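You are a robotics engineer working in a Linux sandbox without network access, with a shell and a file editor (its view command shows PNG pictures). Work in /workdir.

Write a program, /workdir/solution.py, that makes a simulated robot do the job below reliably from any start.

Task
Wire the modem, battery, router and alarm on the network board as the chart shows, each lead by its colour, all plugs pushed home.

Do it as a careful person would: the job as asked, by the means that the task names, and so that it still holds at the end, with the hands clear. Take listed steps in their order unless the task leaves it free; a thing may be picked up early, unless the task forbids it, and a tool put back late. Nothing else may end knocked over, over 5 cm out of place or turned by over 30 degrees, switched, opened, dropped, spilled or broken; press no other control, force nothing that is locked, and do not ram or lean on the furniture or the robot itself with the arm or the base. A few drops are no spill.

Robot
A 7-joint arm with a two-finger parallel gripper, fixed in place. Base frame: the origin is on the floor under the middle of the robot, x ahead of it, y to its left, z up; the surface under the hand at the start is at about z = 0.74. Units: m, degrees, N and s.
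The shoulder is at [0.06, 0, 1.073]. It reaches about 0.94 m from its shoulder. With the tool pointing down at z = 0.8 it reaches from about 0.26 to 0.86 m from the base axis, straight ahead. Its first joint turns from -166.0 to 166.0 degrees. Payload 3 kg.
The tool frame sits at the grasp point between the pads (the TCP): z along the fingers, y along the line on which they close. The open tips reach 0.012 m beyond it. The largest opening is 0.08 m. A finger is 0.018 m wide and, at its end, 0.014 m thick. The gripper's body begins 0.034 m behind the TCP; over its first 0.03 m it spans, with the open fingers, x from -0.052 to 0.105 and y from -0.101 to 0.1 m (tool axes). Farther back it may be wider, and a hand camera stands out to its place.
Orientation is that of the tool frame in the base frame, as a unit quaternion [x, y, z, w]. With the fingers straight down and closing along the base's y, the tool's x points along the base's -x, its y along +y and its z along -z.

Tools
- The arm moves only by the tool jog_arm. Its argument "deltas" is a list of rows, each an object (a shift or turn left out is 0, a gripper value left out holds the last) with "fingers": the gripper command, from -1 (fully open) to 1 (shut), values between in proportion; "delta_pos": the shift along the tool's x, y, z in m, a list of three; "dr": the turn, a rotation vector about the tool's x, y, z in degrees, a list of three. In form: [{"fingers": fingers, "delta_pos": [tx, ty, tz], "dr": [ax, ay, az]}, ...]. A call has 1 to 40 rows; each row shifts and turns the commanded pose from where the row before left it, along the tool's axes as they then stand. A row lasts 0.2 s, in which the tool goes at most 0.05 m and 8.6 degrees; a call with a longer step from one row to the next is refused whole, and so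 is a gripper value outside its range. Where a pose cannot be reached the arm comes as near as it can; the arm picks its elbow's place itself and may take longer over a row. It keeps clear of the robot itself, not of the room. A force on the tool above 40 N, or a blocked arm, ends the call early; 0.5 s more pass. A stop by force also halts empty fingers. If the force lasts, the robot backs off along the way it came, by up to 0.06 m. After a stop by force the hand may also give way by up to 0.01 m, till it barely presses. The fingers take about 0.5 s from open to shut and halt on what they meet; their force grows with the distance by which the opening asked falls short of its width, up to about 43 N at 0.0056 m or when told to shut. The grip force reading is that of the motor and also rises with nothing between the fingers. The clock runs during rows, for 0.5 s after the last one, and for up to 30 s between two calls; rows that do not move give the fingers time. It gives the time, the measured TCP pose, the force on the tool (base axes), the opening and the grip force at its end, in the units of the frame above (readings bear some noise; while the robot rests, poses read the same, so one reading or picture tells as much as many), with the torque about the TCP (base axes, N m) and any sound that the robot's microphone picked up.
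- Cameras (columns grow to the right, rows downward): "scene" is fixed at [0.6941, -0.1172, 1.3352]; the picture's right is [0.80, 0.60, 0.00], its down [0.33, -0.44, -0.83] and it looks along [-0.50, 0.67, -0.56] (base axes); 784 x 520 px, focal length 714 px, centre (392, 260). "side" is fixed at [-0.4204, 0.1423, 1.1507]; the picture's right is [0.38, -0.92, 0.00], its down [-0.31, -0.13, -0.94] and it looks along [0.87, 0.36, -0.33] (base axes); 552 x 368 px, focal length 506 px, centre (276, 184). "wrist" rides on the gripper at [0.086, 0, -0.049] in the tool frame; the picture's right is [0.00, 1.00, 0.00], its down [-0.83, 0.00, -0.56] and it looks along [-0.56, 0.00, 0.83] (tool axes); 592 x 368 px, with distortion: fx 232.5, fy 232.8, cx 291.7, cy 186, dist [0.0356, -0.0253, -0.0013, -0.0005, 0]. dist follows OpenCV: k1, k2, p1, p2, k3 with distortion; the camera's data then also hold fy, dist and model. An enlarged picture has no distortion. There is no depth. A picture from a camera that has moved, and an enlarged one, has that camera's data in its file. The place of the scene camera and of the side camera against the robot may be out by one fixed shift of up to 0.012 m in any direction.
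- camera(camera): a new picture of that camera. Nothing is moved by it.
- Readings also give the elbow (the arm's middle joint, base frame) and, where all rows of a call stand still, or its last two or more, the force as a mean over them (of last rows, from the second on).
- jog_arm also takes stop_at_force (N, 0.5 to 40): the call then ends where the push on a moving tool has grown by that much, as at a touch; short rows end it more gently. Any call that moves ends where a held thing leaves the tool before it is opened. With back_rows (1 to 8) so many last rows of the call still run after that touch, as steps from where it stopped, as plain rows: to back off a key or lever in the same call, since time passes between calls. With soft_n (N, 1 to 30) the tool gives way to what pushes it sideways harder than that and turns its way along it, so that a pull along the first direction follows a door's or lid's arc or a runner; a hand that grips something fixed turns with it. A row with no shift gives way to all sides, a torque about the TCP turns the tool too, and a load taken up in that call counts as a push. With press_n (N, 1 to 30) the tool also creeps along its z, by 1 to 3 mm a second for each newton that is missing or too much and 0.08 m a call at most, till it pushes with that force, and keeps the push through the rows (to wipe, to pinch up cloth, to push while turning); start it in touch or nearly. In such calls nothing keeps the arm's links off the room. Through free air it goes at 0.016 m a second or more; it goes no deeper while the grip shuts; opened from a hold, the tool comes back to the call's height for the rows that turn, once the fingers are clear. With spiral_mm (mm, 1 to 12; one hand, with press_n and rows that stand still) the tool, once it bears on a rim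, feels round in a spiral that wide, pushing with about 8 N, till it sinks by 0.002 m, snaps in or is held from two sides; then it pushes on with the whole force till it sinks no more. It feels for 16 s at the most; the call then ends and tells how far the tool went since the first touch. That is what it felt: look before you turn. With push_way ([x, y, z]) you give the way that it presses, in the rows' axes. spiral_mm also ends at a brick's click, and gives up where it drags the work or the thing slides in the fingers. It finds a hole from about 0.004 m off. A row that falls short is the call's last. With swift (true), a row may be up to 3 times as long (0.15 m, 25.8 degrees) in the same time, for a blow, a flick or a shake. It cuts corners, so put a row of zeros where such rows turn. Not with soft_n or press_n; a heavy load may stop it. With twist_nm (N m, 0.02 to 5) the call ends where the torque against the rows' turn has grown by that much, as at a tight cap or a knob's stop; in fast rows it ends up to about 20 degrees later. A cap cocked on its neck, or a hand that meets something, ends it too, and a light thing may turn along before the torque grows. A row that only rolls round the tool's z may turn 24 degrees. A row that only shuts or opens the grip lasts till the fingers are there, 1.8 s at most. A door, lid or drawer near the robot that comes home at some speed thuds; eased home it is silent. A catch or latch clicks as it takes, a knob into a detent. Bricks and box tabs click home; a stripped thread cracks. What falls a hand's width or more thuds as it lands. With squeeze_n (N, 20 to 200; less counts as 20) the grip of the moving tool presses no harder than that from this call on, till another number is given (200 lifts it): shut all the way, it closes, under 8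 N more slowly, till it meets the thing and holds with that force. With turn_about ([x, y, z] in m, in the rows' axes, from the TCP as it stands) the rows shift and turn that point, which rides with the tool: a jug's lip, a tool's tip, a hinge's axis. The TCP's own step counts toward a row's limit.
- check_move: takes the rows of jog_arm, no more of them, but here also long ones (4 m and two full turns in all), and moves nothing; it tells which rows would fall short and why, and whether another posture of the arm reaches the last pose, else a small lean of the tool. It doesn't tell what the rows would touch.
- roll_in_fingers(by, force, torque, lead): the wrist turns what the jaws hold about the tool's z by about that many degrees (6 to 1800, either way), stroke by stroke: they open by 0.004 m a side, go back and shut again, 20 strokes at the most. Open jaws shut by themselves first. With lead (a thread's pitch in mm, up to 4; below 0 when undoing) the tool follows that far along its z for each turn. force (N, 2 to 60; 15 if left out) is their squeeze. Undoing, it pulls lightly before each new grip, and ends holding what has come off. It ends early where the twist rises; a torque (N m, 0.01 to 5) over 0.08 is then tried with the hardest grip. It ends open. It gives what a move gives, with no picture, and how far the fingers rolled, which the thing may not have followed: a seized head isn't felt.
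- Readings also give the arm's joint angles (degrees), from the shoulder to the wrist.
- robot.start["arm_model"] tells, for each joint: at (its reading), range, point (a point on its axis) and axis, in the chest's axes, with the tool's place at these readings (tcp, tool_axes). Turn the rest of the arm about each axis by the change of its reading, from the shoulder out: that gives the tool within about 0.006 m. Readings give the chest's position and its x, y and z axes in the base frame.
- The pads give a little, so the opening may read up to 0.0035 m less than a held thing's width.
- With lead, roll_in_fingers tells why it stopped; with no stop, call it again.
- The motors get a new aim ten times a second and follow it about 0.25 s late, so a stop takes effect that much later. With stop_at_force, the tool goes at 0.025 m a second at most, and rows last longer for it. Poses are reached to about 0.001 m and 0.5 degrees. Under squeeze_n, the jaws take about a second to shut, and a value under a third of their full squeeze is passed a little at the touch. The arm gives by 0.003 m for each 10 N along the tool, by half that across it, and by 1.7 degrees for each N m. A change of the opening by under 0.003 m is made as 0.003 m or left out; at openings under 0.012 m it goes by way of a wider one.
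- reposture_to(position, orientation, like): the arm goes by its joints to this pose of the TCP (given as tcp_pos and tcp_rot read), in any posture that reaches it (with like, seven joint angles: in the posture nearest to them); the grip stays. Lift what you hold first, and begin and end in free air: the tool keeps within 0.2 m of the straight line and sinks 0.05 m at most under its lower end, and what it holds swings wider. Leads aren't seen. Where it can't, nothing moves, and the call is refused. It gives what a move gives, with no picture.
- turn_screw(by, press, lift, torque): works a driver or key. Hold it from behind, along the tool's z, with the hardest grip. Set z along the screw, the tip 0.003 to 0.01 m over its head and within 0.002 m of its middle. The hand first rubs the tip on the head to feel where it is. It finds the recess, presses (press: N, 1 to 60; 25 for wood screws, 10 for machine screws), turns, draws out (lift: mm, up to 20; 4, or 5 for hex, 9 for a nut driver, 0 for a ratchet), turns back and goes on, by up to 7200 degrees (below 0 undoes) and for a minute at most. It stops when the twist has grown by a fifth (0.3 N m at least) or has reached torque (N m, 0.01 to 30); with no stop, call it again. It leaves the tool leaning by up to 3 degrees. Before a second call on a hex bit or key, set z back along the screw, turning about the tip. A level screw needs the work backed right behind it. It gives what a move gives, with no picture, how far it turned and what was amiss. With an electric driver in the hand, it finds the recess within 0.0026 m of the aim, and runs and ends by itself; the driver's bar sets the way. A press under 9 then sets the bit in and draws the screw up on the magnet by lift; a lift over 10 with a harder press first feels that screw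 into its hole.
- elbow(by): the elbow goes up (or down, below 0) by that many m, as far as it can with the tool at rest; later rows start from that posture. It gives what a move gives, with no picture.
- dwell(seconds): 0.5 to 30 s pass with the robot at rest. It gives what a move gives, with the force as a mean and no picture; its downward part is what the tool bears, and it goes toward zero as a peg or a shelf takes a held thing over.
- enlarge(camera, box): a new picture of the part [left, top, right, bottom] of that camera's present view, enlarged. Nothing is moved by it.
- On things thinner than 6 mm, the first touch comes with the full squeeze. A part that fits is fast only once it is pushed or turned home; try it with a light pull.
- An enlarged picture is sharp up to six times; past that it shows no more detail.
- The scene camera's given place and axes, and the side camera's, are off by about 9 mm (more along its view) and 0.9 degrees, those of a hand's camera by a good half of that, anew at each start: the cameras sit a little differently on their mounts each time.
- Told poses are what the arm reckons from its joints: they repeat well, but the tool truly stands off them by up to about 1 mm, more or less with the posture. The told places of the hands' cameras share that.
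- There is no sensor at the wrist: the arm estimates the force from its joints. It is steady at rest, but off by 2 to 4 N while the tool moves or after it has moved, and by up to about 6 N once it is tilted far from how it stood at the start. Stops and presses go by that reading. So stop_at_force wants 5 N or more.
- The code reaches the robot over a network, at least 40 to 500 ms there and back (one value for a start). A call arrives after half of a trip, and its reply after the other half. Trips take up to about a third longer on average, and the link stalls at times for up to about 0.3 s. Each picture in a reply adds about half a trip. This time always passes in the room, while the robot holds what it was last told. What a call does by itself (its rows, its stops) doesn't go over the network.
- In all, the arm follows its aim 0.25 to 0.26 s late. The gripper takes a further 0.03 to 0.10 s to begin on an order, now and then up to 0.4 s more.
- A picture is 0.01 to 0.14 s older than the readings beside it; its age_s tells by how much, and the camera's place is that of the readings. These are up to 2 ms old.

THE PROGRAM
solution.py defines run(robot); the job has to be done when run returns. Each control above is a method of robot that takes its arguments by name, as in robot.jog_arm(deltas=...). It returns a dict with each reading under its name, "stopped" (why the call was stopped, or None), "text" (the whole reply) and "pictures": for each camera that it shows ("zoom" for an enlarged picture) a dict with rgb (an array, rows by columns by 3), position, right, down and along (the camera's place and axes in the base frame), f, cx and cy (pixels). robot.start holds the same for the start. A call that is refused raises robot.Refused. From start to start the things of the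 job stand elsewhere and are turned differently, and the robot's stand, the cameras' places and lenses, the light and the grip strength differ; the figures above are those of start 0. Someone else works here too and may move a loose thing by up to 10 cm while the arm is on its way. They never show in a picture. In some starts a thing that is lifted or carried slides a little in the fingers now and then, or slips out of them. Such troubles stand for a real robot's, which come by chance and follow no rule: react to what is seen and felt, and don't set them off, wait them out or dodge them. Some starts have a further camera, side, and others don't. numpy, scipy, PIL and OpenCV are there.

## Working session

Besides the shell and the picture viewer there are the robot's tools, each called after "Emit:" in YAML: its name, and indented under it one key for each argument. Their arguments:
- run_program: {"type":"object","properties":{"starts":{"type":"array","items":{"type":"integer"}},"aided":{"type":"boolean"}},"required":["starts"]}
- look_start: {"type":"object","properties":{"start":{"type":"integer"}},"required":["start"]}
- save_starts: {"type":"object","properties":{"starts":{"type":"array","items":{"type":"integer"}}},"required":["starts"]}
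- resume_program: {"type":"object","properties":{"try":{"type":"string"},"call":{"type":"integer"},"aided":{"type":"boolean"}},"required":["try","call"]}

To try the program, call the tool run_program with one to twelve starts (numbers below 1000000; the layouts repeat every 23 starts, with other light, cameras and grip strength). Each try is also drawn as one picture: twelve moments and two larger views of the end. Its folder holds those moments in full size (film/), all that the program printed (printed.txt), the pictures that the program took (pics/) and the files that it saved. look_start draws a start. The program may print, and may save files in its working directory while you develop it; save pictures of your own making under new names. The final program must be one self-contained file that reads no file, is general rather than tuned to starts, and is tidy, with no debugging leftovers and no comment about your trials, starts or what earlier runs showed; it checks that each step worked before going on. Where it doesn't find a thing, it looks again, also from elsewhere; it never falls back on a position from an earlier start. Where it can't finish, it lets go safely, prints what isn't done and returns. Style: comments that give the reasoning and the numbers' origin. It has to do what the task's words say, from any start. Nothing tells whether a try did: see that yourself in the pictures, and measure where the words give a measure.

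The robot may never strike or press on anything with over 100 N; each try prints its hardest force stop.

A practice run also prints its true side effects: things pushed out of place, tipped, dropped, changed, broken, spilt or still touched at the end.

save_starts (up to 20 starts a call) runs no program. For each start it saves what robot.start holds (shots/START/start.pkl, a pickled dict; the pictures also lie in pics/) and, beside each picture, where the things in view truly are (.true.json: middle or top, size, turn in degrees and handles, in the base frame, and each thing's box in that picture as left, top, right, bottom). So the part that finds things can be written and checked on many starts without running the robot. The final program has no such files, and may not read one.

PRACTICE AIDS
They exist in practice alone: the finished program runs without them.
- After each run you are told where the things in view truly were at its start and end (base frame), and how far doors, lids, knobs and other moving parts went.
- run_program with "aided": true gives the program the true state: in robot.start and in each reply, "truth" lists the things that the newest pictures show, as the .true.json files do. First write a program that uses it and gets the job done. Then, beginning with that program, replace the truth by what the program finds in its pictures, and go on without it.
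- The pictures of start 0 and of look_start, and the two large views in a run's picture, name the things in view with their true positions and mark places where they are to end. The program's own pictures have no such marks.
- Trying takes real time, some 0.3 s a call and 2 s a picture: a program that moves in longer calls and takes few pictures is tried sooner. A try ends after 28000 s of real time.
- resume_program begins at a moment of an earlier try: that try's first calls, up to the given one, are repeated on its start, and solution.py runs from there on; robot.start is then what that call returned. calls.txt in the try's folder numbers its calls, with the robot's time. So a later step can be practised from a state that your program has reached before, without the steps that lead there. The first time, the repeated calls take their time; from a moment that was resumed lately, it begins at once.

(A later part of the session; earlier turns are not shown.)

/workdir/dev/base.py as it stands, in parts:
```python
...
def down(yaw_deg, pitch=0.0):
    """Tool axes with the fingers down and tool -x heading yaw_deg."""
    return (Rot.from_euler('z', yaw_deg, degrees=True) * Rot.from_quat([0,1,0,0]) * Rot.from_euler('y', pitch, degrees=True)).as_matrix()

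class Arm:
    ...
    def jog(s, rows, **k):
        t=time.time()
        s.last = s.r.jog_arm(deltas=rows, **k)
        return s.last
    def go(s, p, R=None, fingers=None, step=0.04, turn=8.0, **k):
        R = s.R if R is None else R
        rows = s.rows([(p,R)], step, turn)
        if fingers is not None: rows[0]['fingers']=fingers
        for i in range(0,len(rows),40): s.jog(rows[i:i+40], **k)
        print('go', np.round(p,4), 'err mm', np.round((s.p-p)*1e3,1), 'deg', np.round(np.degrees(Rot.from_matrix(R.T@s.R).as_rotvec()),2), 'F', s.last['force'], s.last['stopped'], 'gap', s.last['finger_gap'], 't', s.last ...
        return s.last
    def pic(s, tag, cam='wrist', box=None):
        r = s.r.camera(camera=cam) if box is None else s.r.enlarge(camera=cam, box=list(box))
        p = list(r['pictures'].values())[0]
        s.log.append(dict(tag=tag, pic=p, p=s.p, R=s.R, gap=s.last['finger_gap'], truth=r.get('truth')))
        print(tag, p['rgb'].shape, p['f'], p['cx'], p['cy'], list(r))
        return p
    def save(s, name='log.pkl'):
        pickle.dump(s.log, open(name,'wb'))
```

View /workdir/view/a.png

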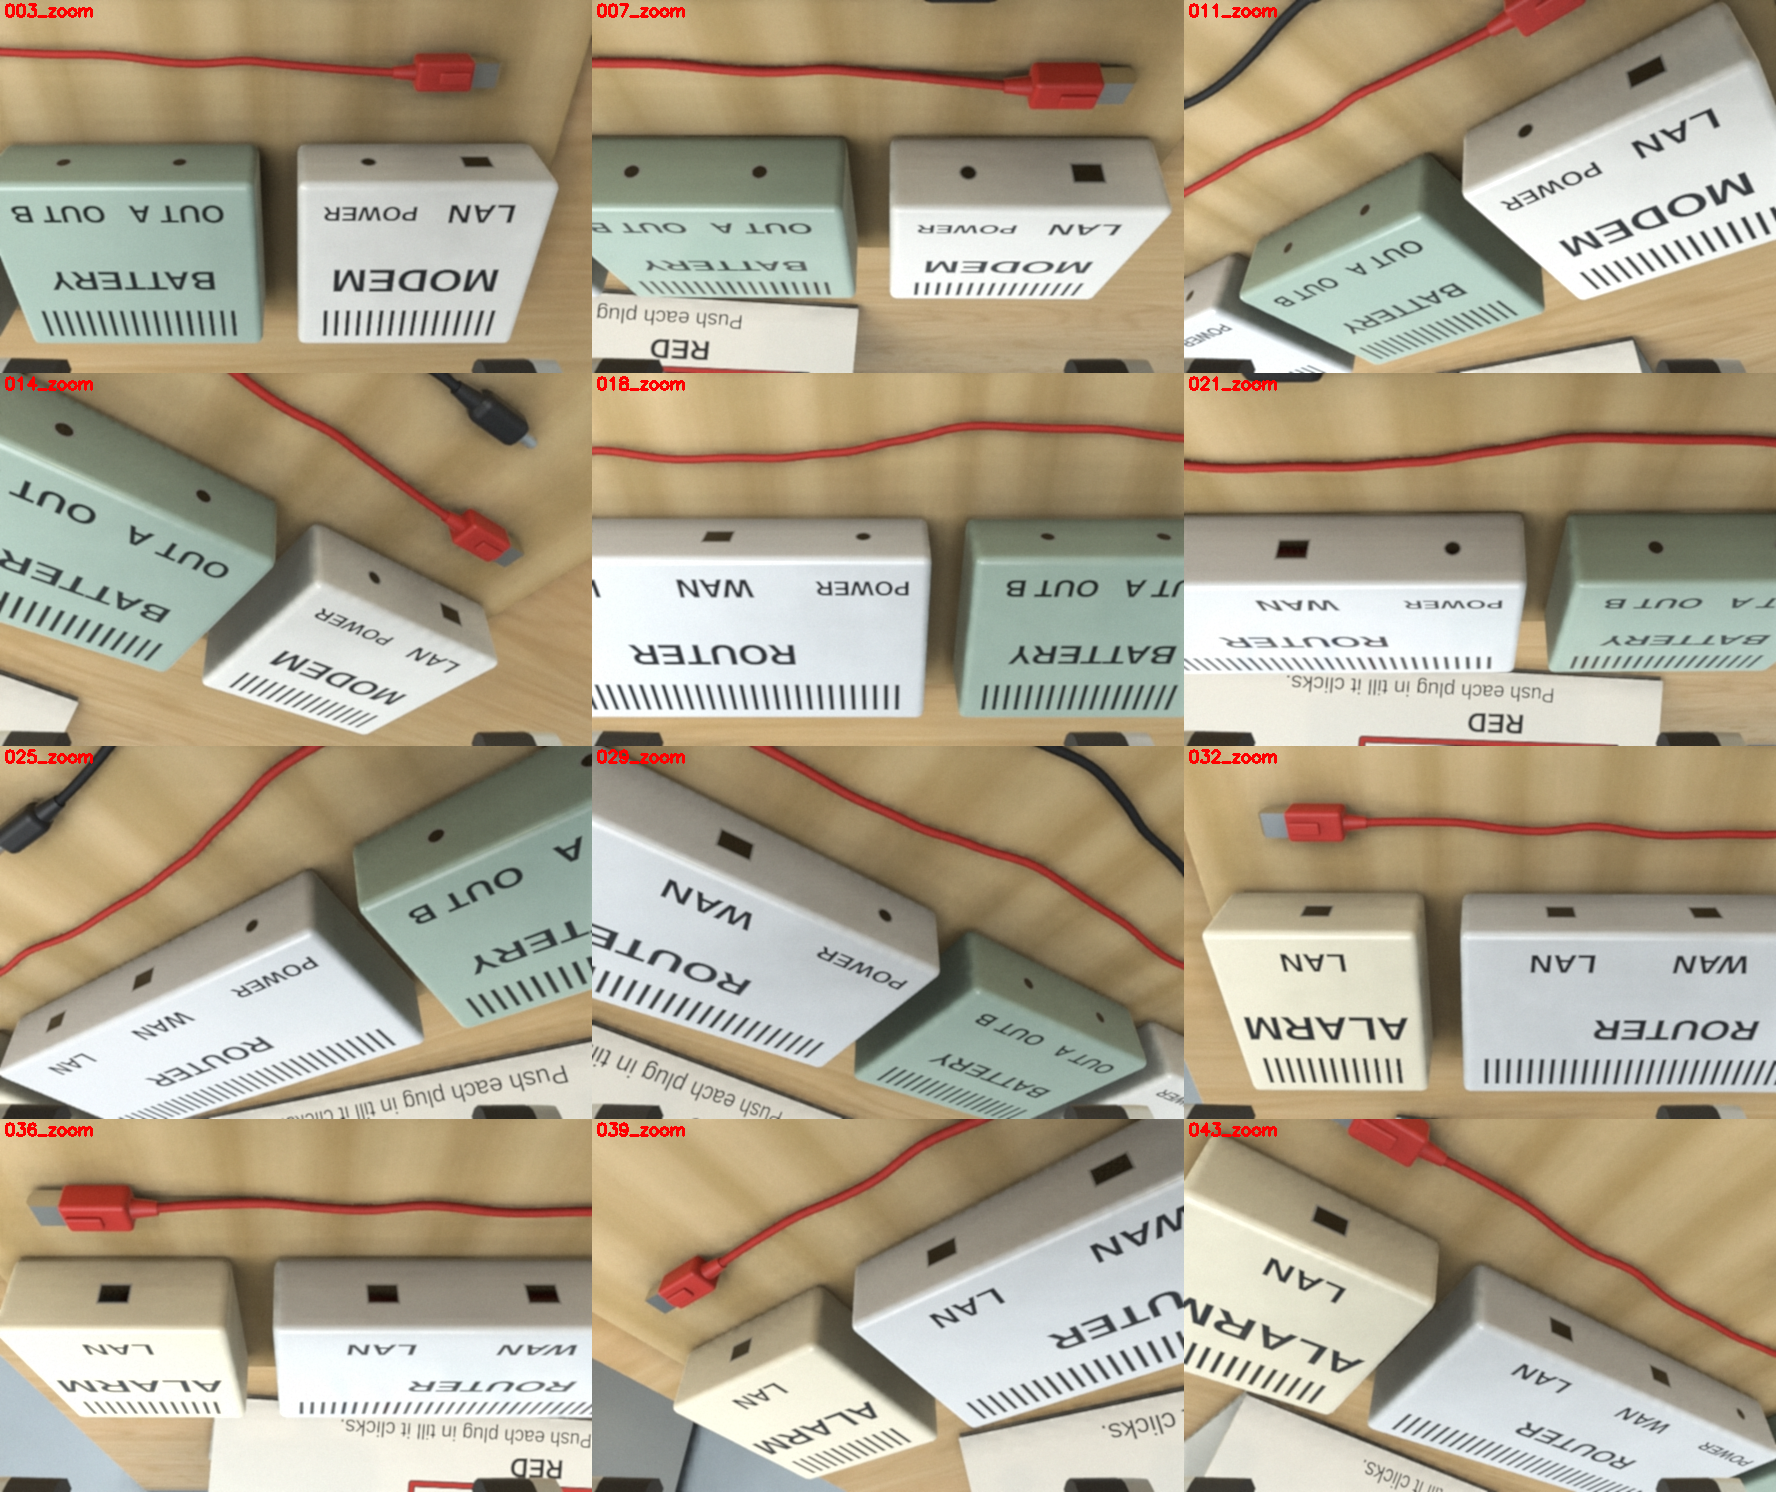

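View /workdir/view/b.png

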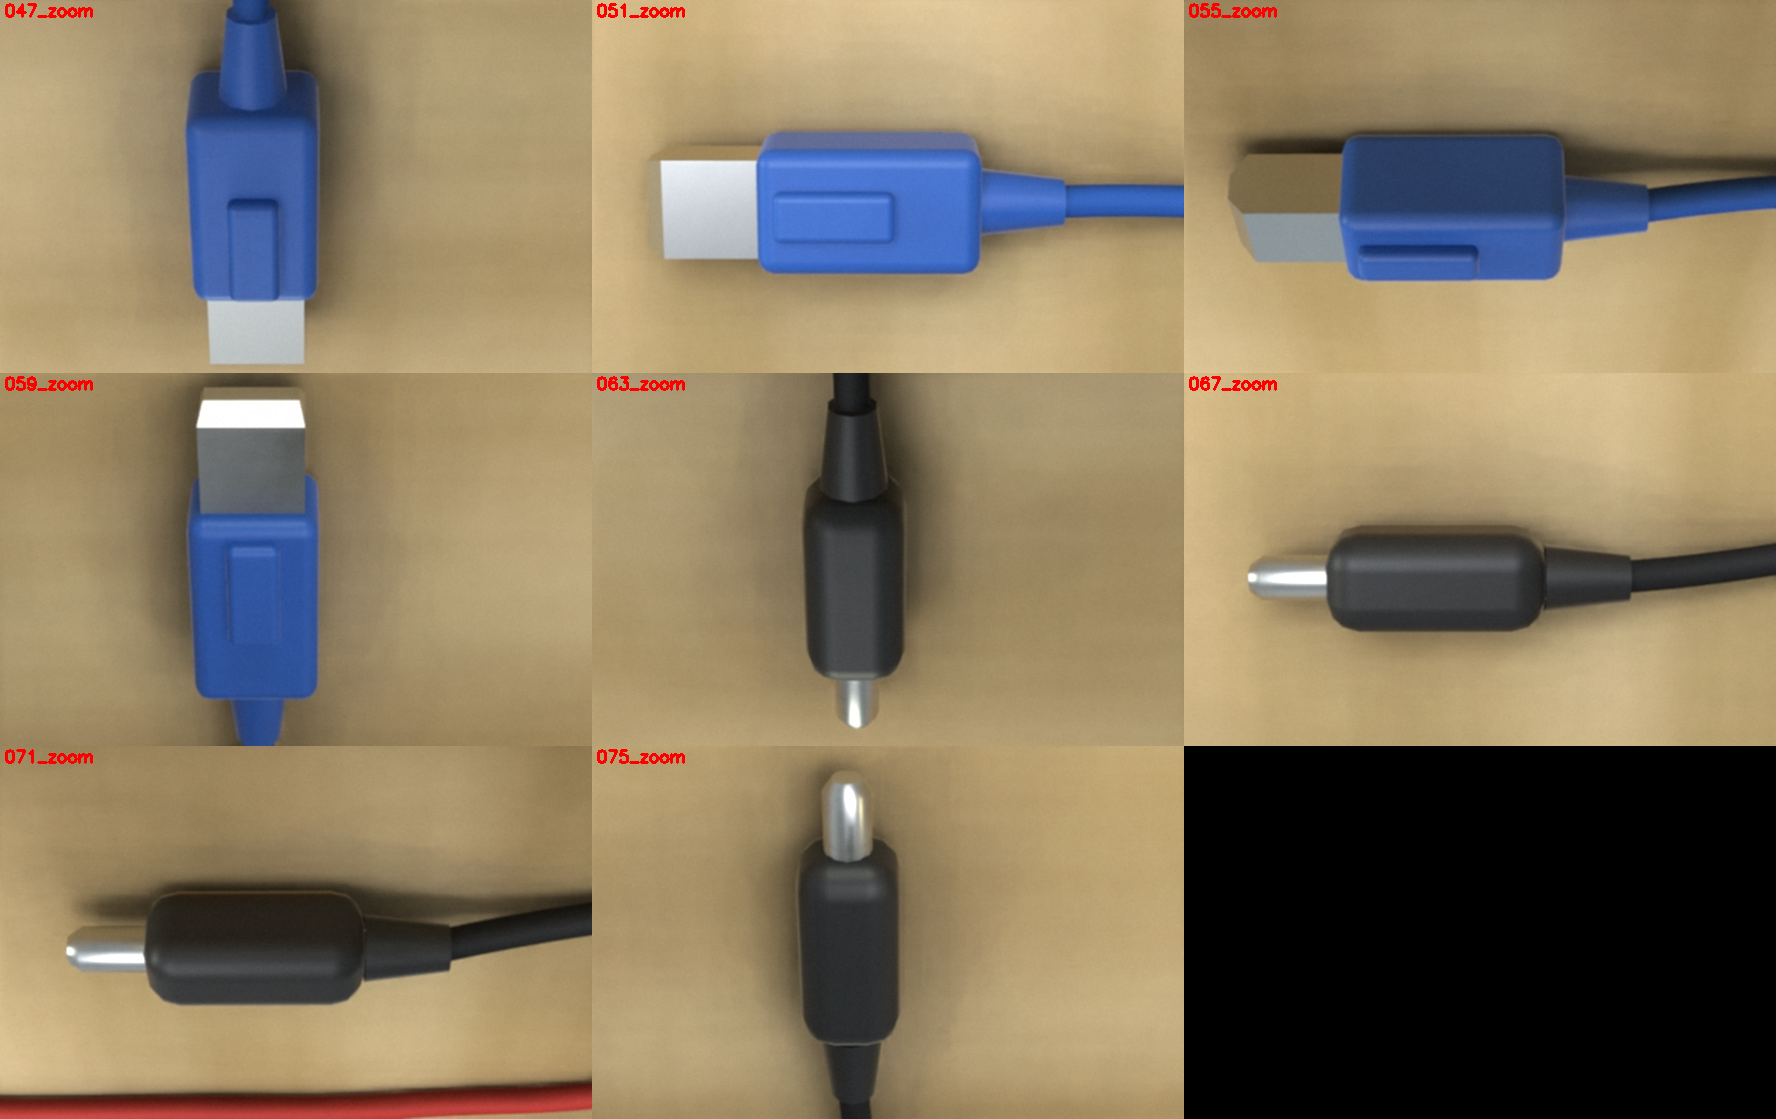

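```bash
cd /workdir; cat > dev/ba0.py <<'EOF'
import pickle, numpy as np, cv2
from scipy.optimize import least_squares
from scipy.spatial.transform import Rotation as Rot
L=pickle.load(open('runs/003_start0/log.pkl','rb'))
seeds={0:{0:(477,162),1:(368,162),2:(180,162),3:(64,162)},
1:{0:(1088,173),1:(968,173),2:(759,172),3:(631,171)},
2:{0:(1646,71),1:(1525,131),2:(1364,210),3:(1287,247)},
3:{0:(451,614),1:(375,577),2:(203,496),3:(64,429)},
4:{2:(1163,537),3:(1047,537),4:(863,537),5:(718,537)},
5:{3:(1656,547),4:(1452,548),5:(1293,549)},
6:{3:(436,836),4:(252,925),5:(143,979),6:(56,1021)},
7:{2:(1100,1017),3:(1028,983),4:(885,915),5:(735,844)},
8:{5:(1705,913),6:(1561,912),7:(1317,911)},
9:{5:(541,1294),6:(383,1294),7:(114,1294)},
10:{5:(1111,1168),6:(941,1252),7:(741,1349)},
11:{4:(1741,1414),5:(1661,1376),6:(1561,1329),7:(1330,1221)}}
obs=[]
for k,d in seeds.items():
    g=cv2.cvtColor(L[k]['pic']['rgb'],cv2.COLOR_RGB2GRAY).astype(float)
    for j,(x,y) in d.items():
        x-=592*(k%3); y-=373*(k//3)
        c=g[y-1:y+2,x-1:x+2].mean()
        r=(26,16) if j in(0,5,6,7) else (12,10)
        bg=np.median(g[max(0,y-r[1]):y+r[1],max(0,x-r[0]):x+r[0]])
        m=(g<(c+bg)/2).astype(np.uint8)
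        n,lab=cv2.connectedComponents(m)
        mm=lab==lab[y,x]
        ys,xs=np.nonzero(mm)
        if len(xs)>900: print('bad',k,j); continue
        obs.append((k,j,xs.mean(),ys.mean(),len(xs)))
def cam(p,x):
    C=np.array([p['right'],p['down'],p['along']]).T
    U,_,V=np.linalg.svd(C); C=U@V
    return p['position']+C@x[:3], C@Rot.from_rotvec(x[3:6]).as_matrix()
def res(x,off):
    out=[]
    for k,j,u,v,n in obs:
        p=L[k]['pic']; t,C=cam(p,x)
        q=C.T@(x[6+3*j:9+3*j]-t)
        out+= [(p['f']*q[0]/q[2]+p['cx']-u-off)*q[2]/p['f']*1e3,(p['f']*q[1]/q[2]+p['cy']-v-off)*q[2]/p['f']*1e3]
    return np.array(out)
x0=np.r_[np.zeros(6),np.array([[0.293+u,0.557,0.772] for u in [-.26,-.21,-.13,-.08,0,.06,.12,.25]]).ravel()]
for off in [0,0.5]:
    r=least_squares(res,x0,args=(off,),x_scale=0.01)
    print('cam mm',r.x[:3]*1e3,'deg',np.degrees(r.x[3:6]),'rms mm',np.sqrt(np.mean(r.fun**2)))
    print(np.round(r.x[6:].reshape(8,3)-[0.293,0.497,0],4))
cov=np.linalg.inv(r.jac.T@r.jac)*np.mean(r.fun**2)
print(np.sqrt(np.diag(cov))[:9]*1e3)
for o,e in zip(obs,r.fun.reshape(-1,2)): print(o[:2],np.round(e,2),end='; ')
np.save('dev/cam0.npy',r.x)
EOF
python3 dev/ba0.py
```

```text
cam mm [  4.86464087  -0.9201343  -11.24903793] deg [ 0.28789942  0.1036429  -0.17817827] rms mm 0.1269892139292463
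[[-0.2805  0.043   0.7741]
 [-0.2285  0.0431  0.7742]
 [-0.1376  0.0437  0.774 ]
 [-0.0815  0.0441  0.7739]
 [ 0.0075  0.0446  0.7739]
 [ 0.0774  0.045   0.7741]
 [ 0.1473  0.0454  0.774 ]
 [ 0.2653  0.0461  0.7739]]
cam mm [  4.7908788   -0.9264627  -11.24196448] deg [ 0.3368271   0.06805749 -0.17760985] rms mm 0.12609929718891394
[[-0.2805  0.043   0.7741]
 [-0.2285  0.0431  0.7742]
 [-0.1376  0.0437  0.774 ]
 [-0.0815  0.0441  0.7739]
 [ 0.0075  0.0446  0.7739]
 [ 0.0774  0.045   0.774 ]
 [ 0.1473  0.0454  0.774 ]
 [ 0.2653  0.0461  0.7739]]
[0.17469558 0.27048598 0.14814039 0.73649005 0.61104691 0.28079713
 0.107869   0.13484782 0.22614856]
(0, 0) [-0.07 -0.03]; (0, 1) [-0.09 -0.05]; (0, 2) [-0.08 -0.01]; (0, 3) [-0.21 -0.01]; (1, 0) [-0.09  0.09]; (1, 1) [-0.14  0.1 ]; (1, 2) [-0.18 -0.01]; (1, 3) [-0.16 -0.02]; (2, 0) [ 0.08 -0.1 ]; (2, 1) [ 0.14 -0.08]; (2, 2) [ 0.21 -0.18]; (2, 3) [ 0.28 -0.2 ]; (3, 0) [0.04 0.02]; (3, 1) [0.09 0.  ]; (3, 2) [-0.03 -0.11]; (3, 3) [-0.05 -0.11]; (4, 2) [-0.02  0.06]; (4, 3) [-0.15  0.12]; (4, 4) [-0.31  0.14]; (4, 5) [-0.22  0.18]; (5, 3) [0.03 0.03]; (5, 4) [0.04 0.02]; (5, 5) [0.08 0.02]; (6, 3) [ 0.05 -0.22]; (6, 4) [ 0.04 -0.16]; (6, 5) [-0.  -0.1]; (6, 6) [ 0.04 -0.05]; (7, 2) [0.11 0.2 ]; (7, 3) [0.12 0.29]; (7, 4) [0.13 0.23]; (7, 5) [0.27 0.27]; (8, 5) [-0.17 -0.1 ]; (8, 6) [-0.04  0.04]; (8, 7) [-0.12 -0.  ]; (9, 5) [-0.04  0.01]; (9, 6) [-0.01  0.15]; (9, 7) [0.12 0.09]; (10, 5) [-0.07  0.02]; (10, 6) [-0.    0.02]; (10, 7) [0.06 0.06]; (11, 4) [ 0.05 -0.19]; (11, 5) [ 0.1  -0.12]; (11, 6) [ 0.09 -0.14]; (11, 7) [ 0.06 -0.17]; 
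```

```bash
cd /workdir; cat dev/base.py > solution.py; cat >> solution.py <<'EOF'

SOCK=np.array([[-0.2805,0.043,0.7741],[-0.2285,0.0431,0.7742],[-0.1376,0.0437,0.774],[-0.0815,0.0441,0.7739],[0.0075,0.0446,0.7739],[0.0774,0.045,0.7741],[0.1473,0.0454,0.774],[0.2653,0.0461,0.7739]])+[0.293,0.497,0]
FACE=90.33
def gap(w): return 1-2*w/0.08
def look(a):
    a.go([a.p[0],a.p[1],0.9]); a.go([0.293,0.40,1.0],down(90))
    a.pic('over')
    return a.log[-1]['truth']
def brief(a):
    return ' | '.join(l for l in a.last['text'].split('\n') if not l.startswith(('joint','elbow','chest','tcp_rot')))
def plug(a,t,s,steps=False):
    net='network' in t['name']
    h=t['yaw']+90; d=np.array([np.cos(np.radians(h)),np.sin(np.radians(h)),0])
    if h>270: h-=360
    c=np.array(t['centre'])-d*(0.0015 if net else 0)-d*0.001
    g=np.r_[c[:2],0.7655]
    a.go(g+[0,0,0.07],down(h),fingers=gap(0.03))
    a.go(g+[0,0,0.01],down(h)); a.go(g,down(h),stop_at_force=10)
    a.pic('pre',box=[212,200,372,300])
    a.jog([dict(fingers=1)]); print(brief(a))
    a.pic('grip',box=[212,200,372,300])
    a.go(g+[0,0,0.035],down(h))
    a.pic('lift',box=[212,200,372,300])
    nose=0.014+(0.013 if net else 0.010)
    n=np.array([np.cos(np.radians(FACE)),np.sin(np.radians(FACE)),0])
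    at=SOCK[s]+[0,0,0.0075]-n*nose
    a.go(at-n*0.02+[0,0,0.019],down(FACE),step=0.02,turn=6)
    a.go(at-n*0.004,down(FACE),step=0.01)
    a.go(at-n*0.004,down(FACE))
    a.pic('front',box=[212,200,372,300]); a.pic('frontw'); a.pic('scene','scene')
    if steps:
        for i in range(22):
            a.jog([dict(delta_pos=[-0.001,0,0])]); print(i, np.round((a.p-at)*1e3,1), brief(a))
            if abs(a.last['force'][1])>30: break
    else:
        a.jog([dict(delta_pos=[-0.002,0,0])]*2)
        a.jog([{}]*5,press_n=20,push_way=[-1,0,0],spiral_mm=4); print(np.round((a.p-at)*1e3,1), brief(a))
    a.pic('in',box=[212,200,372,300])
    a.jog([dict(fingers=gap(0.028))]); print(brief(a))
    a.pic('rel',box=[212,200,372,300])
    a.go(a.p+[0,0,0.05])
def run(robot):
    a = Arm(robot)
    def pick(col,side):
        T=[t for t in look(a) if t['name'].startswith(col) and 'plug' in t['name']]
        print(T)
        T=[t for t in T if t['centre'][2]<0.77]
        T.sort(key=lambda t:t['centre'][0])
        return T[0 if side=='L' else -1]
    try:
        plug(a,pick('black','L'),1,True)
        plug(a,pick('black','R'),2)
        plug(a,pick('red','L'),0,True)
        plug(a,pick('red','R'),5)
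        look(a)
    finally:
        a.save()
EOF
```

```text
(no output)
```

Emit:
run_program:
  starts: [0]
  aided: true

```text
start 0: the program ran to its end; ended at 166 s after 135 calls; force stops 0; side effects: none; picture: runs/004_start0/film.png
truly, at the start (base frame, m): red lead middle [0.293, 0.502, 0.754]; red network plug middle [0.029, 0.5, 0.758], turned 90.0 degrees; red network plug middle [0.556, 0.503, 0.758], turned -90.0 degrees; black lead middle [0.213, 0.453, 0.754]; black power plug middle [0.076, 0.453, 0.758], turned 90.0 degrees; black power plug middle [0.35, 0.454, 0.758], turned -90.0 degrees; blue lead middle [0.353, 0.406, 0.755]; blue network plug middle [0.165, 0.405, 0.758], turned 90.0 degrees; blue network plug middle [0.542, 0.407, 0.758], turned -90.0 degrees; white lead middle [0.273, 0.358, 0.754]; white power plug middle [0.127, 0.357, 0.758], turned 90.0 degrees; white power plug middle [0.42, 0.359, 0.758], turned -90.0 degrees; network board middle [0.293, 0.497, 0.766], turned 0.0 degrees
truly, at the end (base frame, m): red lead middle [0.196, 0.433, 0.759]; red network plug middle [0.012, 0.532, 0.773], turned 1.0 degrees; red network plug middle [0.37, 0.535, 0.773], turned 0.0 degrees; black lead middle [0.116, 0.458, 0.766]; black power plug middle [0.064, 0.532, 0.774], turned 0.0 degrees; black power plug middle [0.155, 0.533, 0.773], turned 0.0 degrees; blue lead middle [0.352, 0.407, 0.755]; blue network plug middle [0.164, 0.393, 0.758], turned 98.0 degrees; blue network plug middle [0.541, 0.41, 0.758], turned -90.0 degrees; white lead middle [0.273, 0.36, 0.754]; white power plug middle [0.126, 0.361, 0.758], turned 89.0 degrees; white power plug middle [0.42, 0.362, 0.758], turned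 -89.0 degrees; network board middle [0.293, 0.502, 0.766], turned 0.0 degrees
', 'pictures']
time_s: 143.2 | tcp_pos: [0.4713, 0.4982, 0.7649] | force: [-0.6, 0.8, 1.6] | mean force: [-0.74, 1.07, 1.54] | wrist_torque: [-0.04, 0.06, -0.07] | finger_gap: 0.0139 | finger_force: 43.0
grip (373, 592, 3) 863.2 294.7 -49.8 ['stopped', 'text', '3.71 times; it has an f, cx and cy of its own', 'truth', 'pictures']
go [0.4716 0.4974 0.8005] err mm [-0.3 -0.3  0.4] deg [ 0.24 -0.09  0.26] F [0.6, 0.8, -1.4] None gap 0.0139 t 145.0 []
lift (373, 592, 3) 863.2 294.7 -49.8 ['stopped', 'text', '3.71 times; it has an f, cx and cy of its own', 'truth', 'pictures']
go [0.3707 0.495  0.8006] err mm [ 0.2 -0.   0.3] deg [ 0.   -0.16  0.17] F [0.7, 2.2, -0.8] None gap 0.0139 t 149.1 []
go [0.3706 0.511  0.7816] err mm [ 0.  -0.5  0.2] deg [ 0.    0.   -0.32] F [-0.6, 0.3, 0.9] None gap 0.0139 t 150.6 []
go [0.3706 0.511  0.7816] err mm [-0.8  0.5  0. ] deg [0.   0.   0.25] F [-0.3, 0.8, 0.4] None gap 0.0139 t 151.7 []
front (373, 592, 3) 863.2 294.7 -49.8 ['stopped', 'text', '3.71 times; it has an f, cx and cy of its own', 'truth', 'pictures']
frontw (368, 592, 3) 232.5 291.7 186.0 ['stopped', 'text', 'taken', 'truth', 'pictures']
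scene (520, 784, 3) 714.3 392.0 260.0 ['stopped', 'text', 'taken', 'truth', 'pictures']
[-1.2 17.6 -1.6] time_s: 158.8 | tcp_pos: [0.3694, 0.5326, 0.78] | force: [0.9, -1.4, -0.8] | mean force: [-0.79, -9.15, 0.97] | wrist_torque: [0.19, 0.04, -0.08] | finger_gap: 0.0139 | finger_force: 42.9 | the tool went since the first touch: [0.0002, 0.0109, 0.0002] | heard: snap | stopped in row 5: it sank and bears again, or is held from two sides; the commanded pose is now the measured one
in (373, 592, 3) 863.2 294.7 -49.8 ['stopped', 'text', '3.71 times; it has an f, cx and cy of its own', 'truth', 'pictures']
time_s: 160.6 | tcp_pos: [0.3694, 0.5326, 0.78] | force: [0.8, -0.8, -0.1] | mean force: [0.77, -0.74, -0.31] | wrist_torque: [0.16, 0.07, -0.08] | finger_gap: 0.0279 | finger_force: 0.1
rel (373, 592, 3) 863.2 294.7 -49.8 ['stopped', 'text', '3.71 times; it has an f, cx and cy of its own', 'truth', 'pictures']
go [0.3694 0.5326 0.83  ] err mm [ 0.4 -0.4 -0.1] deg [0. 0. 0.] F [1.7, 0.3, 0.0] None gap 0.0279 t 162.4 []
go [0.3698 0.5322 0.9   ] err mm [-0.2  0.   0.3] deg [0. 0. 0.] F [1.0, 1.1, -1.1] None gap 0.0279 t 163.6 []
go [0.293 0.4   1.   ] err mm [-0.1  0.5 -0.6] deg [ 0.08  0.24 -0.16] F [0.3, 2.5, 0.9] None gap 0.0279 t 165.5 []
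over (368, 592, 3) 232.5 291.7 186.0 ['stopped', 'text', 'taken', 'truth', 'pictures']
```

```bash
cd /workdir; grep -v "^\(pre\|grip\|lift\|front\|frontw\|scene\|in\|rel\|over\) (" runs/004_start0/printed.txt | cut -c1-420 | sed 's/wrist_torque/T/; s/finger_//g'
```

```text
go [0.4071 0.3844 0.9   ] err mm [-0.7  0.3 -0.1] deg [0.   0.   0.11] F [0.6, 1.7, 1.8] None gap 0.08 t 1.5 []
go [0.293 0.4   1.   ] err mm [ 0.2 -0.1 -0.6] deg [-0.   -0.16 -0.16] F [1.4, 1.4, 0.7] None gap 0.08 t 4.9 []
[{'name': 'black power plug', 'centre': [0.076, 0.453, 0.758], 'size': [0.012, 0.012, 0.046], 'yaw': 90.0, 'tilt': 90, 'foot_top_z': [0.752, 0.764]}, {'name': 'black power plug', 'centre': [0.35, 0.454, 0.758], 'size': [0.012, 0.012, 0.046], 'yaw': -90.0, 'tilt': 90, 'foot_top_z': [0.752, 0.764]}]
go [0.077  0.453  0.8355] err mm [ 0.1 -1.  -1. ] deg [ 0.11 -0.   -0.23] F [-0.2, 2.3, 0.8] None gap 0.0304 t 8.7 []
go [0.077  0.453  0.7755] err mm [-0.5 -0.1  0.1] deg [-0.23  0.   -0.  ] F [0.9, 1.3, 3.2] None gap 0.0304 t 10.0 []
go [0.077  0.453  0.7655] err mm [0.9 0.  0.7] deg [-0.11  0.   -0.  ] F [0.4, 0.5, 1.5] None gap 0.0304 t 11.2 []
time_s: 13.0 | tcp_pos: [0.0778, 0.4528, 0.7661] | force: [0.4, 0.4, 1.5] | mean force: [0.39, 0.38, 1.46] | T: [-0.13, 0.07, 0.0] | gap: 0.0109 | force: 43.0
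go [0.077  0.453  0.8005] err mm [-0.3  0.1 -0.5] deg [-0.11  0.   -0.  ] F [1.0, 1.3, 0.6] None gap 0.0109 t 14.8 []
go [0.0648 0.4961 0.8007] err mm [0.6 0.2 0.5] deg [ 0.   -0.16  0.17] F [0.6, -0.1, 2.0] None gap 0.0109 t 19.2 []
go [0.0647 0.5121 0.7817] err mm [-0.1 -0.   0.4] deg [ 0.   -0.16  0.17] F [0.7, -1.2, -0.6] None gap 0.0109 t 20.7 []
go [0.0647 0.5121 0.7817] err mm [-0.2 -0.1  0.5] deg [-0.08 -0.08  0.17] F [0.6, -1.0, -0.5] None gap 0.0109 t 21.7 []
0 [-0.5 -2.9 -0.2] time_s: 24.4 | tcp_pos: [0.0641, 0.5132, 0.7815] | force: [0.8, -0.1, -0.1] | T: [0.09, 0.19, 0.01] | gap: 0.0109 | force: 43.3
1 [ 0.7 -2.3 -0.4] time_s: 25.4 | tcp_pos: [0.0653, 0.5138, 0.7813] | force: [0.4, 0.8, 0.3] | T: [-0.07, 0.06, -0.02] | gap: 0.0109 | force: 43.5
2 [-0.2 -1.4 -0.2] time_s: 26.5 | tcp_pos: [0.0644, 0.5147, 0.7815] | force: [1.6, -0.3, -0.3] | T: [0.12, 0.16, -0.04] | gap: 0.0109 | force: 43.1
3 [-0.3 -0.3 -0.7] time_s: 27.6 | tcp_pos: [0.0643, 0.5158, 0.781] | force: [-2.0, -1.6, 0.0] | T: [0.23, -0.17, -0.04] | gap: 0.0109 | force: 42.9
4 [-0.8  0.1 -0.9] time_s: 28.6 | tcp_pos: [0.0638, 0.5162, 0.7808] | force: [-2.6, -1.8, -1.2] | T: [-0.1, 0.07, -0.06] | gap: 0.0109 | force: 43.5
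5 [-0.9  0.9 -0.9] time_s: 29.7 | tcp_pos: [0.0637, 0.517, 0.7808] | force: [-3.5, -2.6, -1.3] | T: [0.0, 0.03, -0.05] | gap: 0.0109 | force: 42.8
6 [-0.9  1.7 -1.2] time_s: 30.7 | tcp_pos: [0.0637, 0.5178, 0.7805] | force: [-3.7, -4.6, -1.4] | T: [0.14, 0.03, -0.02] | gap: 0.0109 | force: 43.2
7 [-1.   2.3 -1. ] time_s: 31.8 | tcp_pos: [0.0636, 0.5184, 0.7807] | force: [-4.5, -5.3, -1.2] | T: [0.03, -0.06, -0.02] | gap: 0.0109 | force: 43.5
8 [-1.1  2.5 -1. ] time_s: 32.8 | tcp_pos: [0.0635, 0.5186, 0.7807] | force: [-4.5, -6.3, -0.7] | T: [0.05, -0.04, -0.01] | gap: 0.0109 | force: 43.3
9 [-0.9  3.9 -1.2] time_s: 33.9 | tcp_pos: [0.0637, 0.52, 0.7805] | force: [-3.7, -8.3, -0.7] | T: [0.15, 0.07, 0.02] | gap: 0.0109 | force: 43.2
10 [-0.8  4.4 -0.7] time_s: 34.9 | tcp_pos: [0.0638, 0.5205, 0.781] | force: [-3.2, -8.1, 0.4] | T: [-0.07, 0.07, -0.01] | gap: 0.0109 | force: 43.1
11 [-0.8  4.6 -0.6] time_s: 36.0 | tcp_pos: [0.0638, 0.5207, 0.7811] | force: [-3.2, -9.2, 1.0] | T: [-0.07, 0.07, -0.02] | gap: 0.0109 | force: 43.4
12 [-0.9  5.1 -0.9] time_s: 37.0 | tcp_pos: [0.0637, 0.5212, 0.7808] | force: [-2.5, -11.7, 1.7] | T: [0.09, 0.07, -0.06] | gap: 0.0109 | force: 42.8
13 [-0.8  5.6 -0.9] time_s: 38.1 | tcp_pos: [0.0638, 0.5217, 0.7808] | force: [-3.7, -12.8, 2.0] | T: [0.0, 0.07, 0.0] | gap: 0.0109 | force: 43.0
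14 [-0.9  8.2 -1. ] time_s: 39.1 | tcp_pos: [0.0637, 0.5243, 0.7807] | force: [-3.1, -8.4, 0.3] | T: [0.09, 0.04, 0.08] | gap: 0.0109 | force: 43.1 | heard: snap
15 [-1.   8.8 -1. ] time_s: 40.2 | tcp_pos: [0.0636, 0.5249, 0.7807] | force: [-3.5, -8.7, -0.6] | T: [0.09, 0.08, 0.11] | gap: 0.0109 | force: 43.1
16 [-1.   9.3 -1. ] time_s: 41.2 | tcp_pos: [0.0636, 0.5254, 0.7807] | force: [-1.1, -11.4, 1.2] | T: [0.07, 0.2, 0.09] | gap: 0.0109 | force: 43.3
17 [-0.8  9.5 -1. ] time_s: 42.3 | tcp_pos: [0.0638, 0.5256, 0.7807] | force: [-2.5, -13.7, 1.8] | T: [0.08, 0.22, 0.1] | gap: 0.0109 | force: 42.9
18 [-0.8  9.5 -1. ] time_s: 43.4 | tcp_pos: [0.0638, 0.5256, 0.7807] | force: [-1.4, -16.2, 2.7] | T: [0.09, 0.23, 0.09] | gap: 0.0109 | force: 43.0
19 [-0.9  9.8 -1. ] time_s: 44.4 | tcp_pos: [0.0637, 0.5259, 0.7807] | force: [-1.4, -21.2, 4.5] | T: [0.21, 0.25, 0.07] | gap: 0.0109 | force: 42.6
20 [-0.9  9.8 -1. ] time_s: 45.5 | tcp_pos: [0.0637, 0.5259, 0.7807] | force: [-1.5, -20.8, 3.5] | T: [0.2, 0.24, 0.07] | gap: 0.0109 | force: 43.0
21 [-1.1 12.2 -1. ] time_s: 46.5 | tcp_pos: [0.0635, 0.5283, 0.7807] | force: [-1.6, -19.2, 2.6] | T: [0.11, 0.33, -0.07] | gap: 0.0109 | force: 42.7
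time_s: 49.1 | tcp_pos: [0.0635, 0.5284, 0.7808] | force: [3.4, -2.0, 0.0] | mean force: [2.88, -2.02, -0.08] | T: [0.17, 0.42, -0.11] | gap: 0.0279 | force: 0.1
go [0.0635 0.5284 0.8308] err mm [0.8 5.2 0.7] deg [ 0.41 -0.24  0.08] F [-0.1, 1.5, -1.4] None gap 0.0279 t 50.9 []
go [0.0643 0.5336 0.9   ] err mm [0.2 0.2 0. ] deg [ 0.   -0.16 -0.16] F [1.1, 1.0, -1.5] None gap 0.0279 t 52.2 []
go [0.293 0.4   1.   ] err mm [ 1.2 -1.  -1. ] deg [-0.08 -0.08 -0.16] F [-0.2, 2.0, 0.3] None gap 0.0279 t 54.6 []
[{'name': 'black power plug', 'centre': [0.063, 0.53, 0.773], 'size': [0.012, 0.012, 0.046], 'yaw': 0.0, 'tilt': 90, 'foot_top_z': [0.767, 0.779]}, {'name': 'black power plug', 'centre': [0.276, 0.43, 0.758], 'size': [0.012, 0.012, 0.046], 'yaw': -86.0, 'tilt': 90, 'foot_top_z': [0.752, 0.764]}]
go [0.275  0.4299 0.8355] err mm [-0.2  0.3 -0.8] deg [-0.01  0.34  0.33] F [-1.0, 1.5, 1.7] None gap 0.031 t 58.2 []
go [0.275  0.4299 0.7755] err mm [-1.1  0.3  0.4] deg [-0.11 -0.   -0.13] F [1.1, 0.1, 1.5] None gap 0.031 t 59.5 []
go [0.275  0.4299 0.7655] err mm [ 0.7 -0.1  2.3] deg [ 0.11  0.   -0.01] F [0.3, 0.6, 4.8] None gap 0.031 t 60.9 []
time_s: 62.6 | tcp_pos: [0.2756, 0.4296, 0.7669] | force: [-1.7, -0.1, 4.6] | mean force: [-0.95, -0.11, 4.75] | T: [-0.15, 0.03, 0.02] | gap: 0.0109 | force: 42.9
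go [0.275  0.4299 0.8005] err mm [ 0.1 -0.1 -1.2] deg [ 0.23 -0.11 -0.01] F [0.4, 2.1, 0.0] None gap 0.0109 t 64.2 []
go [0.1557 0.4967 0.8005] err mm [-0.4  0.1  0. ] deg [-0.08 -0.41  0.01] F [0.7, 0.4, 1.3] None gap 0.0109 t 68.6 []
go [0.1556 0.5127 0.7815] err mm [-0.3  0.1 -0.5] deg [0.24 0.24 0.17] F [0.2, 0.2, -0.7] None gap 0.0109 t 70.1 []
go [0.1556 0.5127 0.7815] err mm [ 0.2 -0.2  0.8] deg [-0.08 -0.24  0.17] F [-1.3, 1.0, -0.1] None gap 0.0109 t 71.1 []
[-1.  13.8  0.7] time_s: 78.5 | tcp_pos: [0.1545, 0.5305, 0.7822] | force: [-2.4, -1.8, 0.6] | mean force: [-1.09, -8.95, 1.66] | T: [0.2, -0.12, -0.06] | gap: 0.0109 | force: 43.2 | the tool went since the first touch: [-0.0001, 0.007, 0.0005] | heard: snap | stopped in row 5: it sank and bears again, or is held from two sides; the commanded pose is now the measured one
time_s: 80.3 | tcp_pos: [0.1546, 0.5305, 0.7822] | force: [-2.0, -1.4, 0.8] | mean force: [-2.05, -1.49, 0.72] | T: [0.16, -0.13, -0.04] | gap: 0.0279 | force: 0.0
go [0.1546 0.5305 0.8322] err mm [ 0.4  0.3 -0.4] deg [0. 0. 0.] F [0.8, 1.7, 1.1] None gap 0.0279 t 82.2 []
go [0.155  0.5308 0.9   ] err mm [-0.1  0.7  0. ] deg [-0.08 -0.08 -0.  ] F [0.1, 0.1, -1.3] None gap 0.0279 t 83.4 []
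go [0.293 0.4   1.   ] err mm [-0.2 -0.2  1. ] deg [-0.41  0.24 -0.16] F [-0.1, 2.2, -1.3] None gap 0.0279 t 85.5 []
[{'name': 'red network plug', 'centre': [0.029, 0.503, 0.758], 'size': [0.015, 0.013, 0.049], 'yaw': 90.0, 'tilt': 90, 'foot_top_z': [0.752, 0.765]}, {'name': 'red network plug', 'centre': [0.556, 0.504, 0.758], 'size': [0.015, 0.013, 0.049], 'yaw': -90.0, 'tilt': 90, 'foot_top_z': [0.752, 0.765]}]
go [0.0315 0.503  0.8355] err mm [ 1.3  0.8 -2.3] deg [-0.11  0.46 -0.  ] F [2.0, 1.0, 0.8] None gap 0.031 t 89.3 []
go [0.0315 0.503  0.7755] err mm [0.  0.  0.2] deg [ 0.34  0.11 -0.  ] F [0.3, 2.1, 1.9] None gap 0.031 t 90.5 []
go [0.0315 0.503  0.7655] err mm [-0.2  0.2  4.5] deg [ 0.11 -0.34 -0.  ] F [0.4, -0.8, -0.3] stopped in row 1: the force on the tool changed by as much as was asked; the commanded pose now lies on the row's line, as far along as the tool got gap 0.0307 t 92.0 []
time_s: 93.8 | tcp_pos: [0.0313, 0.5031, 0.7698] | force: [0.7, 0.2, -1.8] | mean force: [0.63, 0.13, -1.59] | T: [-0.04, 0.21, -0.08] | gap: 0.0139 | force: 42.9
go [0.0315 0.503  0.8005] err mm [-0.5 -0.5 -1.9] deg [-0.34 -0.23  0.11] F [0.3, 0.3, -4.1] None gap 0.0139 t 95.4 []
go [0.0128 0.493  0.8006] err mm [0.6 0.1 0.8] deg [ 0.32 -0.16 -0.48] F [1.5, 1.2, 0.1] None gap 0.0139 t 99.8 []
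go [0.0127 0.509  0.7816] err mm [ 0.  -0.1  0.7] deg [ 0.   -0.16  0.49] F [0.9, 0.2, 0.5] None gap 0.0139 t 101.6 []
go [0.0127 0.509  0.7816] err mm [-0.7  0.7 -0.4] deg [ 0.08 -0.08 -0.16] F [-0.9, -0.1, 2.1] None gap 0.0139 t 102.7 []
0 [ 0.4 -2.7 -0.4] time_s: 105.3 | tcp_pos: [0.0131, 0.5103, 0.7812] | force: [-0.5, 1.0, 3.9] | T: [-0.05, 0.02, 0.12] | gap: 0.0139 | force: 43.5
1 [-0.3 -1.9 -0.5] time_s: 106.4 | tcp_pos: [0.0124, 0.5111, 0.7811] | force: [-1.0, 0.2, 1.8] | T: [0.05, -0.07, -0.06] | gap: 0.0139 | force: 43.7
2 [-0.2 -0.6 -0.7] time_s: 107.4 | tcp_pos: [0.0125, 0.5124, 0.7809] | force: [1.0, -0.3, 1.9] | T: [0.09, 0.09, -0.09] | gap: 0.0139 | force: 43.1
3 [ 0.   0.3 -0.7] time_s: 108.5 | tcp_pos: [0.0127, 0.5133, 0.7809] | force: [0.2, -0.1, 0.4] | T: [0.1, 0.08, -0.13] | gap: 0.0139 | force: 43.0
4 [ 0.2  1.8 -0.5] time_s: 109.6 | tcp_pos: [0.0129, 0.5148, 0.7811] | force: [-1.0, 0.8, -0.6] | T: [-0.02, -0.05, -0.06] | gap: 0.0139 | force: 42.9
5 [ 0.2  1.9 -0.4] time_s: 110.6 | tcp_pos: [0.0129, 0.5149, 0.7812] | force: [-0.9, 0.8, -0.5] | T: [-0.02, -0.05, -0.06] | gap: 0.0139 | force: 42.4
6 [-0.1  3.7 -0.3] time_s: 111.7 | tcp_pos: [0.0126, 0.5167, 0.7813] | force: [-0.3, -0.2, 2.7] | T: [-0.09, 0.16, 0.02] | gap: 0.0139 | force: 42.7
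7 [ 0.   3.6 -0.4] time_s: 112.7 | tcp_pos: [0.0127, 0.5166, 0.7812] | force: [-0.5, -3.4, 2.9] | T: [-0.12, 0.15, 0.01] | gap: 0.0139 | force: 42.9
8 [ 0.   3.6 -0.4] time_s: 113.8 | tcp_pos: [0.0127, 0.5166, 0.7812] | force: [-0.6, -3.2, 2.6] | T: [-0.13, 0.15, 0.01] | gap: 0.0139 | force: 43.4
9 [ 0.   3.7 -0.2] time_s: 114.9 | tcp_pos: [0.0127, 0.5167, 0.7814] | force: [-0.3, -8.0, 3.8] | T: [-0.18, 0.19, -0.01] | gap: 0.0139 | force: 42.9
10 [-0.1  3.8 -0.2] time_s: 116.0 | tcp_pos: [0.0126, 0.5168, 0.7814] | force: [1.0, -9.9, 4.4] | T: [-0.11, 0.24, -0.03] | gap: 0.0139 | force: 43.3
11 [-0.2  3.8 -0.1] time_s: 117.1 | tcp_pos: [0.0125, 0.5168, 0.7815] | force: [0.6, -13.7, 5.9] | T: [-0.12, 0.22, -0.04] | gap: 0.0139 | force: 43.0
12 [-0.7  4.7  0. ] time_s: 118.1 | tcp_pos: [0.012, 0.5177, 0.7816] | force: [-1.4, -13.4, 6.0] | T: [0.02, 0.16, -0.02] | gap: 0.0139 | force: 43.3
13 [-0.7  4.9  0.2] time_s: 119.1 | tcp_pos: [0.012, 0.5179, 0.7818] | force: [-1.0, -15.6, 7.3] | T: [0.02, 0.19, -0.02] | gap: 0.0139 | force: 43.1
14 [-1.1  9.5  1.3] time_s: 120.2 | tcp_pos: [0.0116, 0.5225, 0.7829] | force: [-1.1, -8.2, 5.4] | T: [0.12, 0.04, 0.02] | gap: 0.0139 | force: 42.9
15 [-1.1 11.8  1.7] time_s: 121.3 | tcp_pos: [0.0116, 0.5248, 0.7833] | force: [-1.3, -5.2, 5.2] | T: [0.15, 0.08, -0.09] | gap: 0.0139 | force: 43.2
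16 [-1.1 11.8  1.7] time_s: 122.3 | tcp_pos: [0.0116, 0.5248, 0.7833] | force: [-1.3, -5.2, 5.1] | T: [0.16, 0.08, -0.1] | gap: 0.0139 | force: 42.8
17 [-1.1 12.5  1.6] time_s: 123.4 | tcp_pos: [0.0116, 0.5255, 0.7832] | force: [-0.6, -8.4, 6.6] | T: [0.11, 0.13, -0.07] | gap: 0.0139 | force: 43.8
18 [-1.1 13.   1.6] time_s: 124.4 | tcp_pos: [0.0116, 0.526, 0.7832] | force: [-0.4, -10.7, 7.0] | T: [0.21, 0.0, -0.04] | gap: 0.0139 | force: 43.2
19 [-1.  13.5  1.6] time_s: 125.5 | tcp_pos: [0.0117, 0.5265, 0.7832] | force: [-2.3, -11.9, 8.2] | T: [0.11, 0.01, -0.04] | gap: 0.0139 | force: 42.5
20 [-1.  13.6  1.6] time_s: 126.5 | tcp_pos: [0.0117, 0.5266, 0.7832] | force: [-2.4, -12.7, 8.3] | T: [0.11, 0.02, -0.03] | gap: 0.0139 | force: 42.7
21 [-1.  14.3  1.5] time_s: 127.6 | tcp_pos: [0.0117, 0.5273, 0.7831] | force: [-0.9, -13.4, 8.6] | T: [-0.01, -0.03, -0.06] | gap: 0.0139 | force: 43.3
time_s: 129.6 | tcp_pos: [0.0114, 0.5291, 0.7833] | force: [-0.4, -1.3, 0.2] | mean force: [-0.43, -1.48, 0.19] | T: [0.15, -0.15, -0.01] | gap: 0.0279 | force: 0.0
go [0.0114 0.5291 0.8333] err mm [ 1.3  1.9 -2.6] deg [0. 0. 0.] F [-1.3, 1.2, -1.2] None gap 0.0279 t 131.6 []
go [0.0127 0.531  0.9   ] err mm [ 0.4 -0.3  1.1] deg [ 0.   -0.16  0.  ] F [-0.3, 2.5, -1.2] None gap 0.0279 t 132.8 []
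go [0.293 0.4   1.   ] err mm [ 0.   0.7 -0.5] deg [-0.24 -0.08 -0.32] F [-1.5, 0.0, 0.4] None gap 0.0279 t 135.4 []
[{'name': 'red network plug', 'centre': [0.012, 0.532, 0.773], 'size': [0.015, 0.013, 0.049], 'yaw': 1.0, 'tilt': 91, 'foot_top_z': [0.765, 0.78]}, {'name': 'red network plug', 'centre': [0.474, 0.498, 0.758], 'size': [0.015, 0.013, 0.049], 'yaw': -77.0, 'tilt': 90, 'foot_top_z': [0.752, 0.765]}]
go [0.4716 0.4974 0.8355] err mm [ 1.1 -0.7 -0.1] deg [ 0.15 -0.33  0.48] F [-0.5, 2.0, 0.8] None gap 0.031 t 138.9 []
go [0.4716 0.4974 0.7755] err mm [-0.3 -0.8  0.6] deg [ 0.23  0.03 -0.21] F [-1.3, 1.2, 1.1] None gap 0.031 t 140.1 []
go [0.4716 0.4974 0.7655] err mm [-0.2  0.8 -0.7] deg [-0.35  0.07 -0.21] F [-1.1, 1.5, 1.5] None gap 0.031 t 141.4 []
time_s: 143.2 | tcp_pos: [0.4713, 0.4982, 0.7649] | force: [-0.6, 0.8, 1.6] | mean force: [-0.74, 1.07, 1.54] | T: [-0.04, 0.06, -0.07] | gap: 0.0139 | force: 43.0
go [0.4716 0.4974 0.8005] err mm [-0.3 -0.3  0.4] deg [ 0.24 -0.09  0.26] F [0.6, 0.8, -1.4] None gap 0.0139 t 145.0 []
go [0.3707 0.495  0.8006] err mm [ 0.2 -0.   0.3] deg [ 0.   -0.16  0.17] F [0.7, 2.2, -0.8] None gap 0.0139 t 149.1 []
go [0.3706 0.511  0.7816] err mm [ 0.  -0.5  0.2] deg [ 0.    0.   -0.32] F [-0.6, 0.3, 0.9] None gap 0.0139 t 150.6 []
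go [0.3706 0.511  0.7816] err mm [-0.8  0.5  0. ] deg [0.   0.   0.25] F [-0.3, 0.8, 0.4] None gap 0.0139 t 151.7 []
[-1.2 17.6 -1.6] time_s: 158.8 | tcp_pos: [0.3694, 0.5326, 0.78] | force: [0.9, -1.4, -0.8] | mean force: [-0.79, -9.15, 0.97] | T: [0.19, 0.04, -0.08] | gap: 0.0139 | force: 42.9 | the tool went since the first touch: [0.0002, 0.0109, 0.0002] | heard: snap | stopped in row 5: it sank and bears again, or is held from two sides; the commanded pose is now the measured one
time_s: 160.6 | tcp_pos: [0.3694, 0.5326, 0.78] | force: [0.8, -0.8, -0.1] | mean force: [0.77, -0.74, -0.31] | T: [0.16, 0.07, -0.08] | gap: 0.0279 | force: 0.1
go [0.3694 0.5326 0.83  ] err mm [ 0.4 -0.4 -0.1] deg [0. 0. 0.] F [1.7, 0.3, 0.0] None gap 0.0279 t 162.4 []
go [0.3698 0.5322 0.9   ] err mm [-0.2  0.   0.3] deg [0. 0. 0.] F [1.0, 1.1, -1.1] None gap 0.0279 t 163.6 []
go [0.293 0.4   1.   ] err mm [-0.1  0.5 -0.6] deg [ 0.08  0.24 -0.16] F [0.3, 2.5, 0.9] None gap 0.0279 t 165.5 []
```

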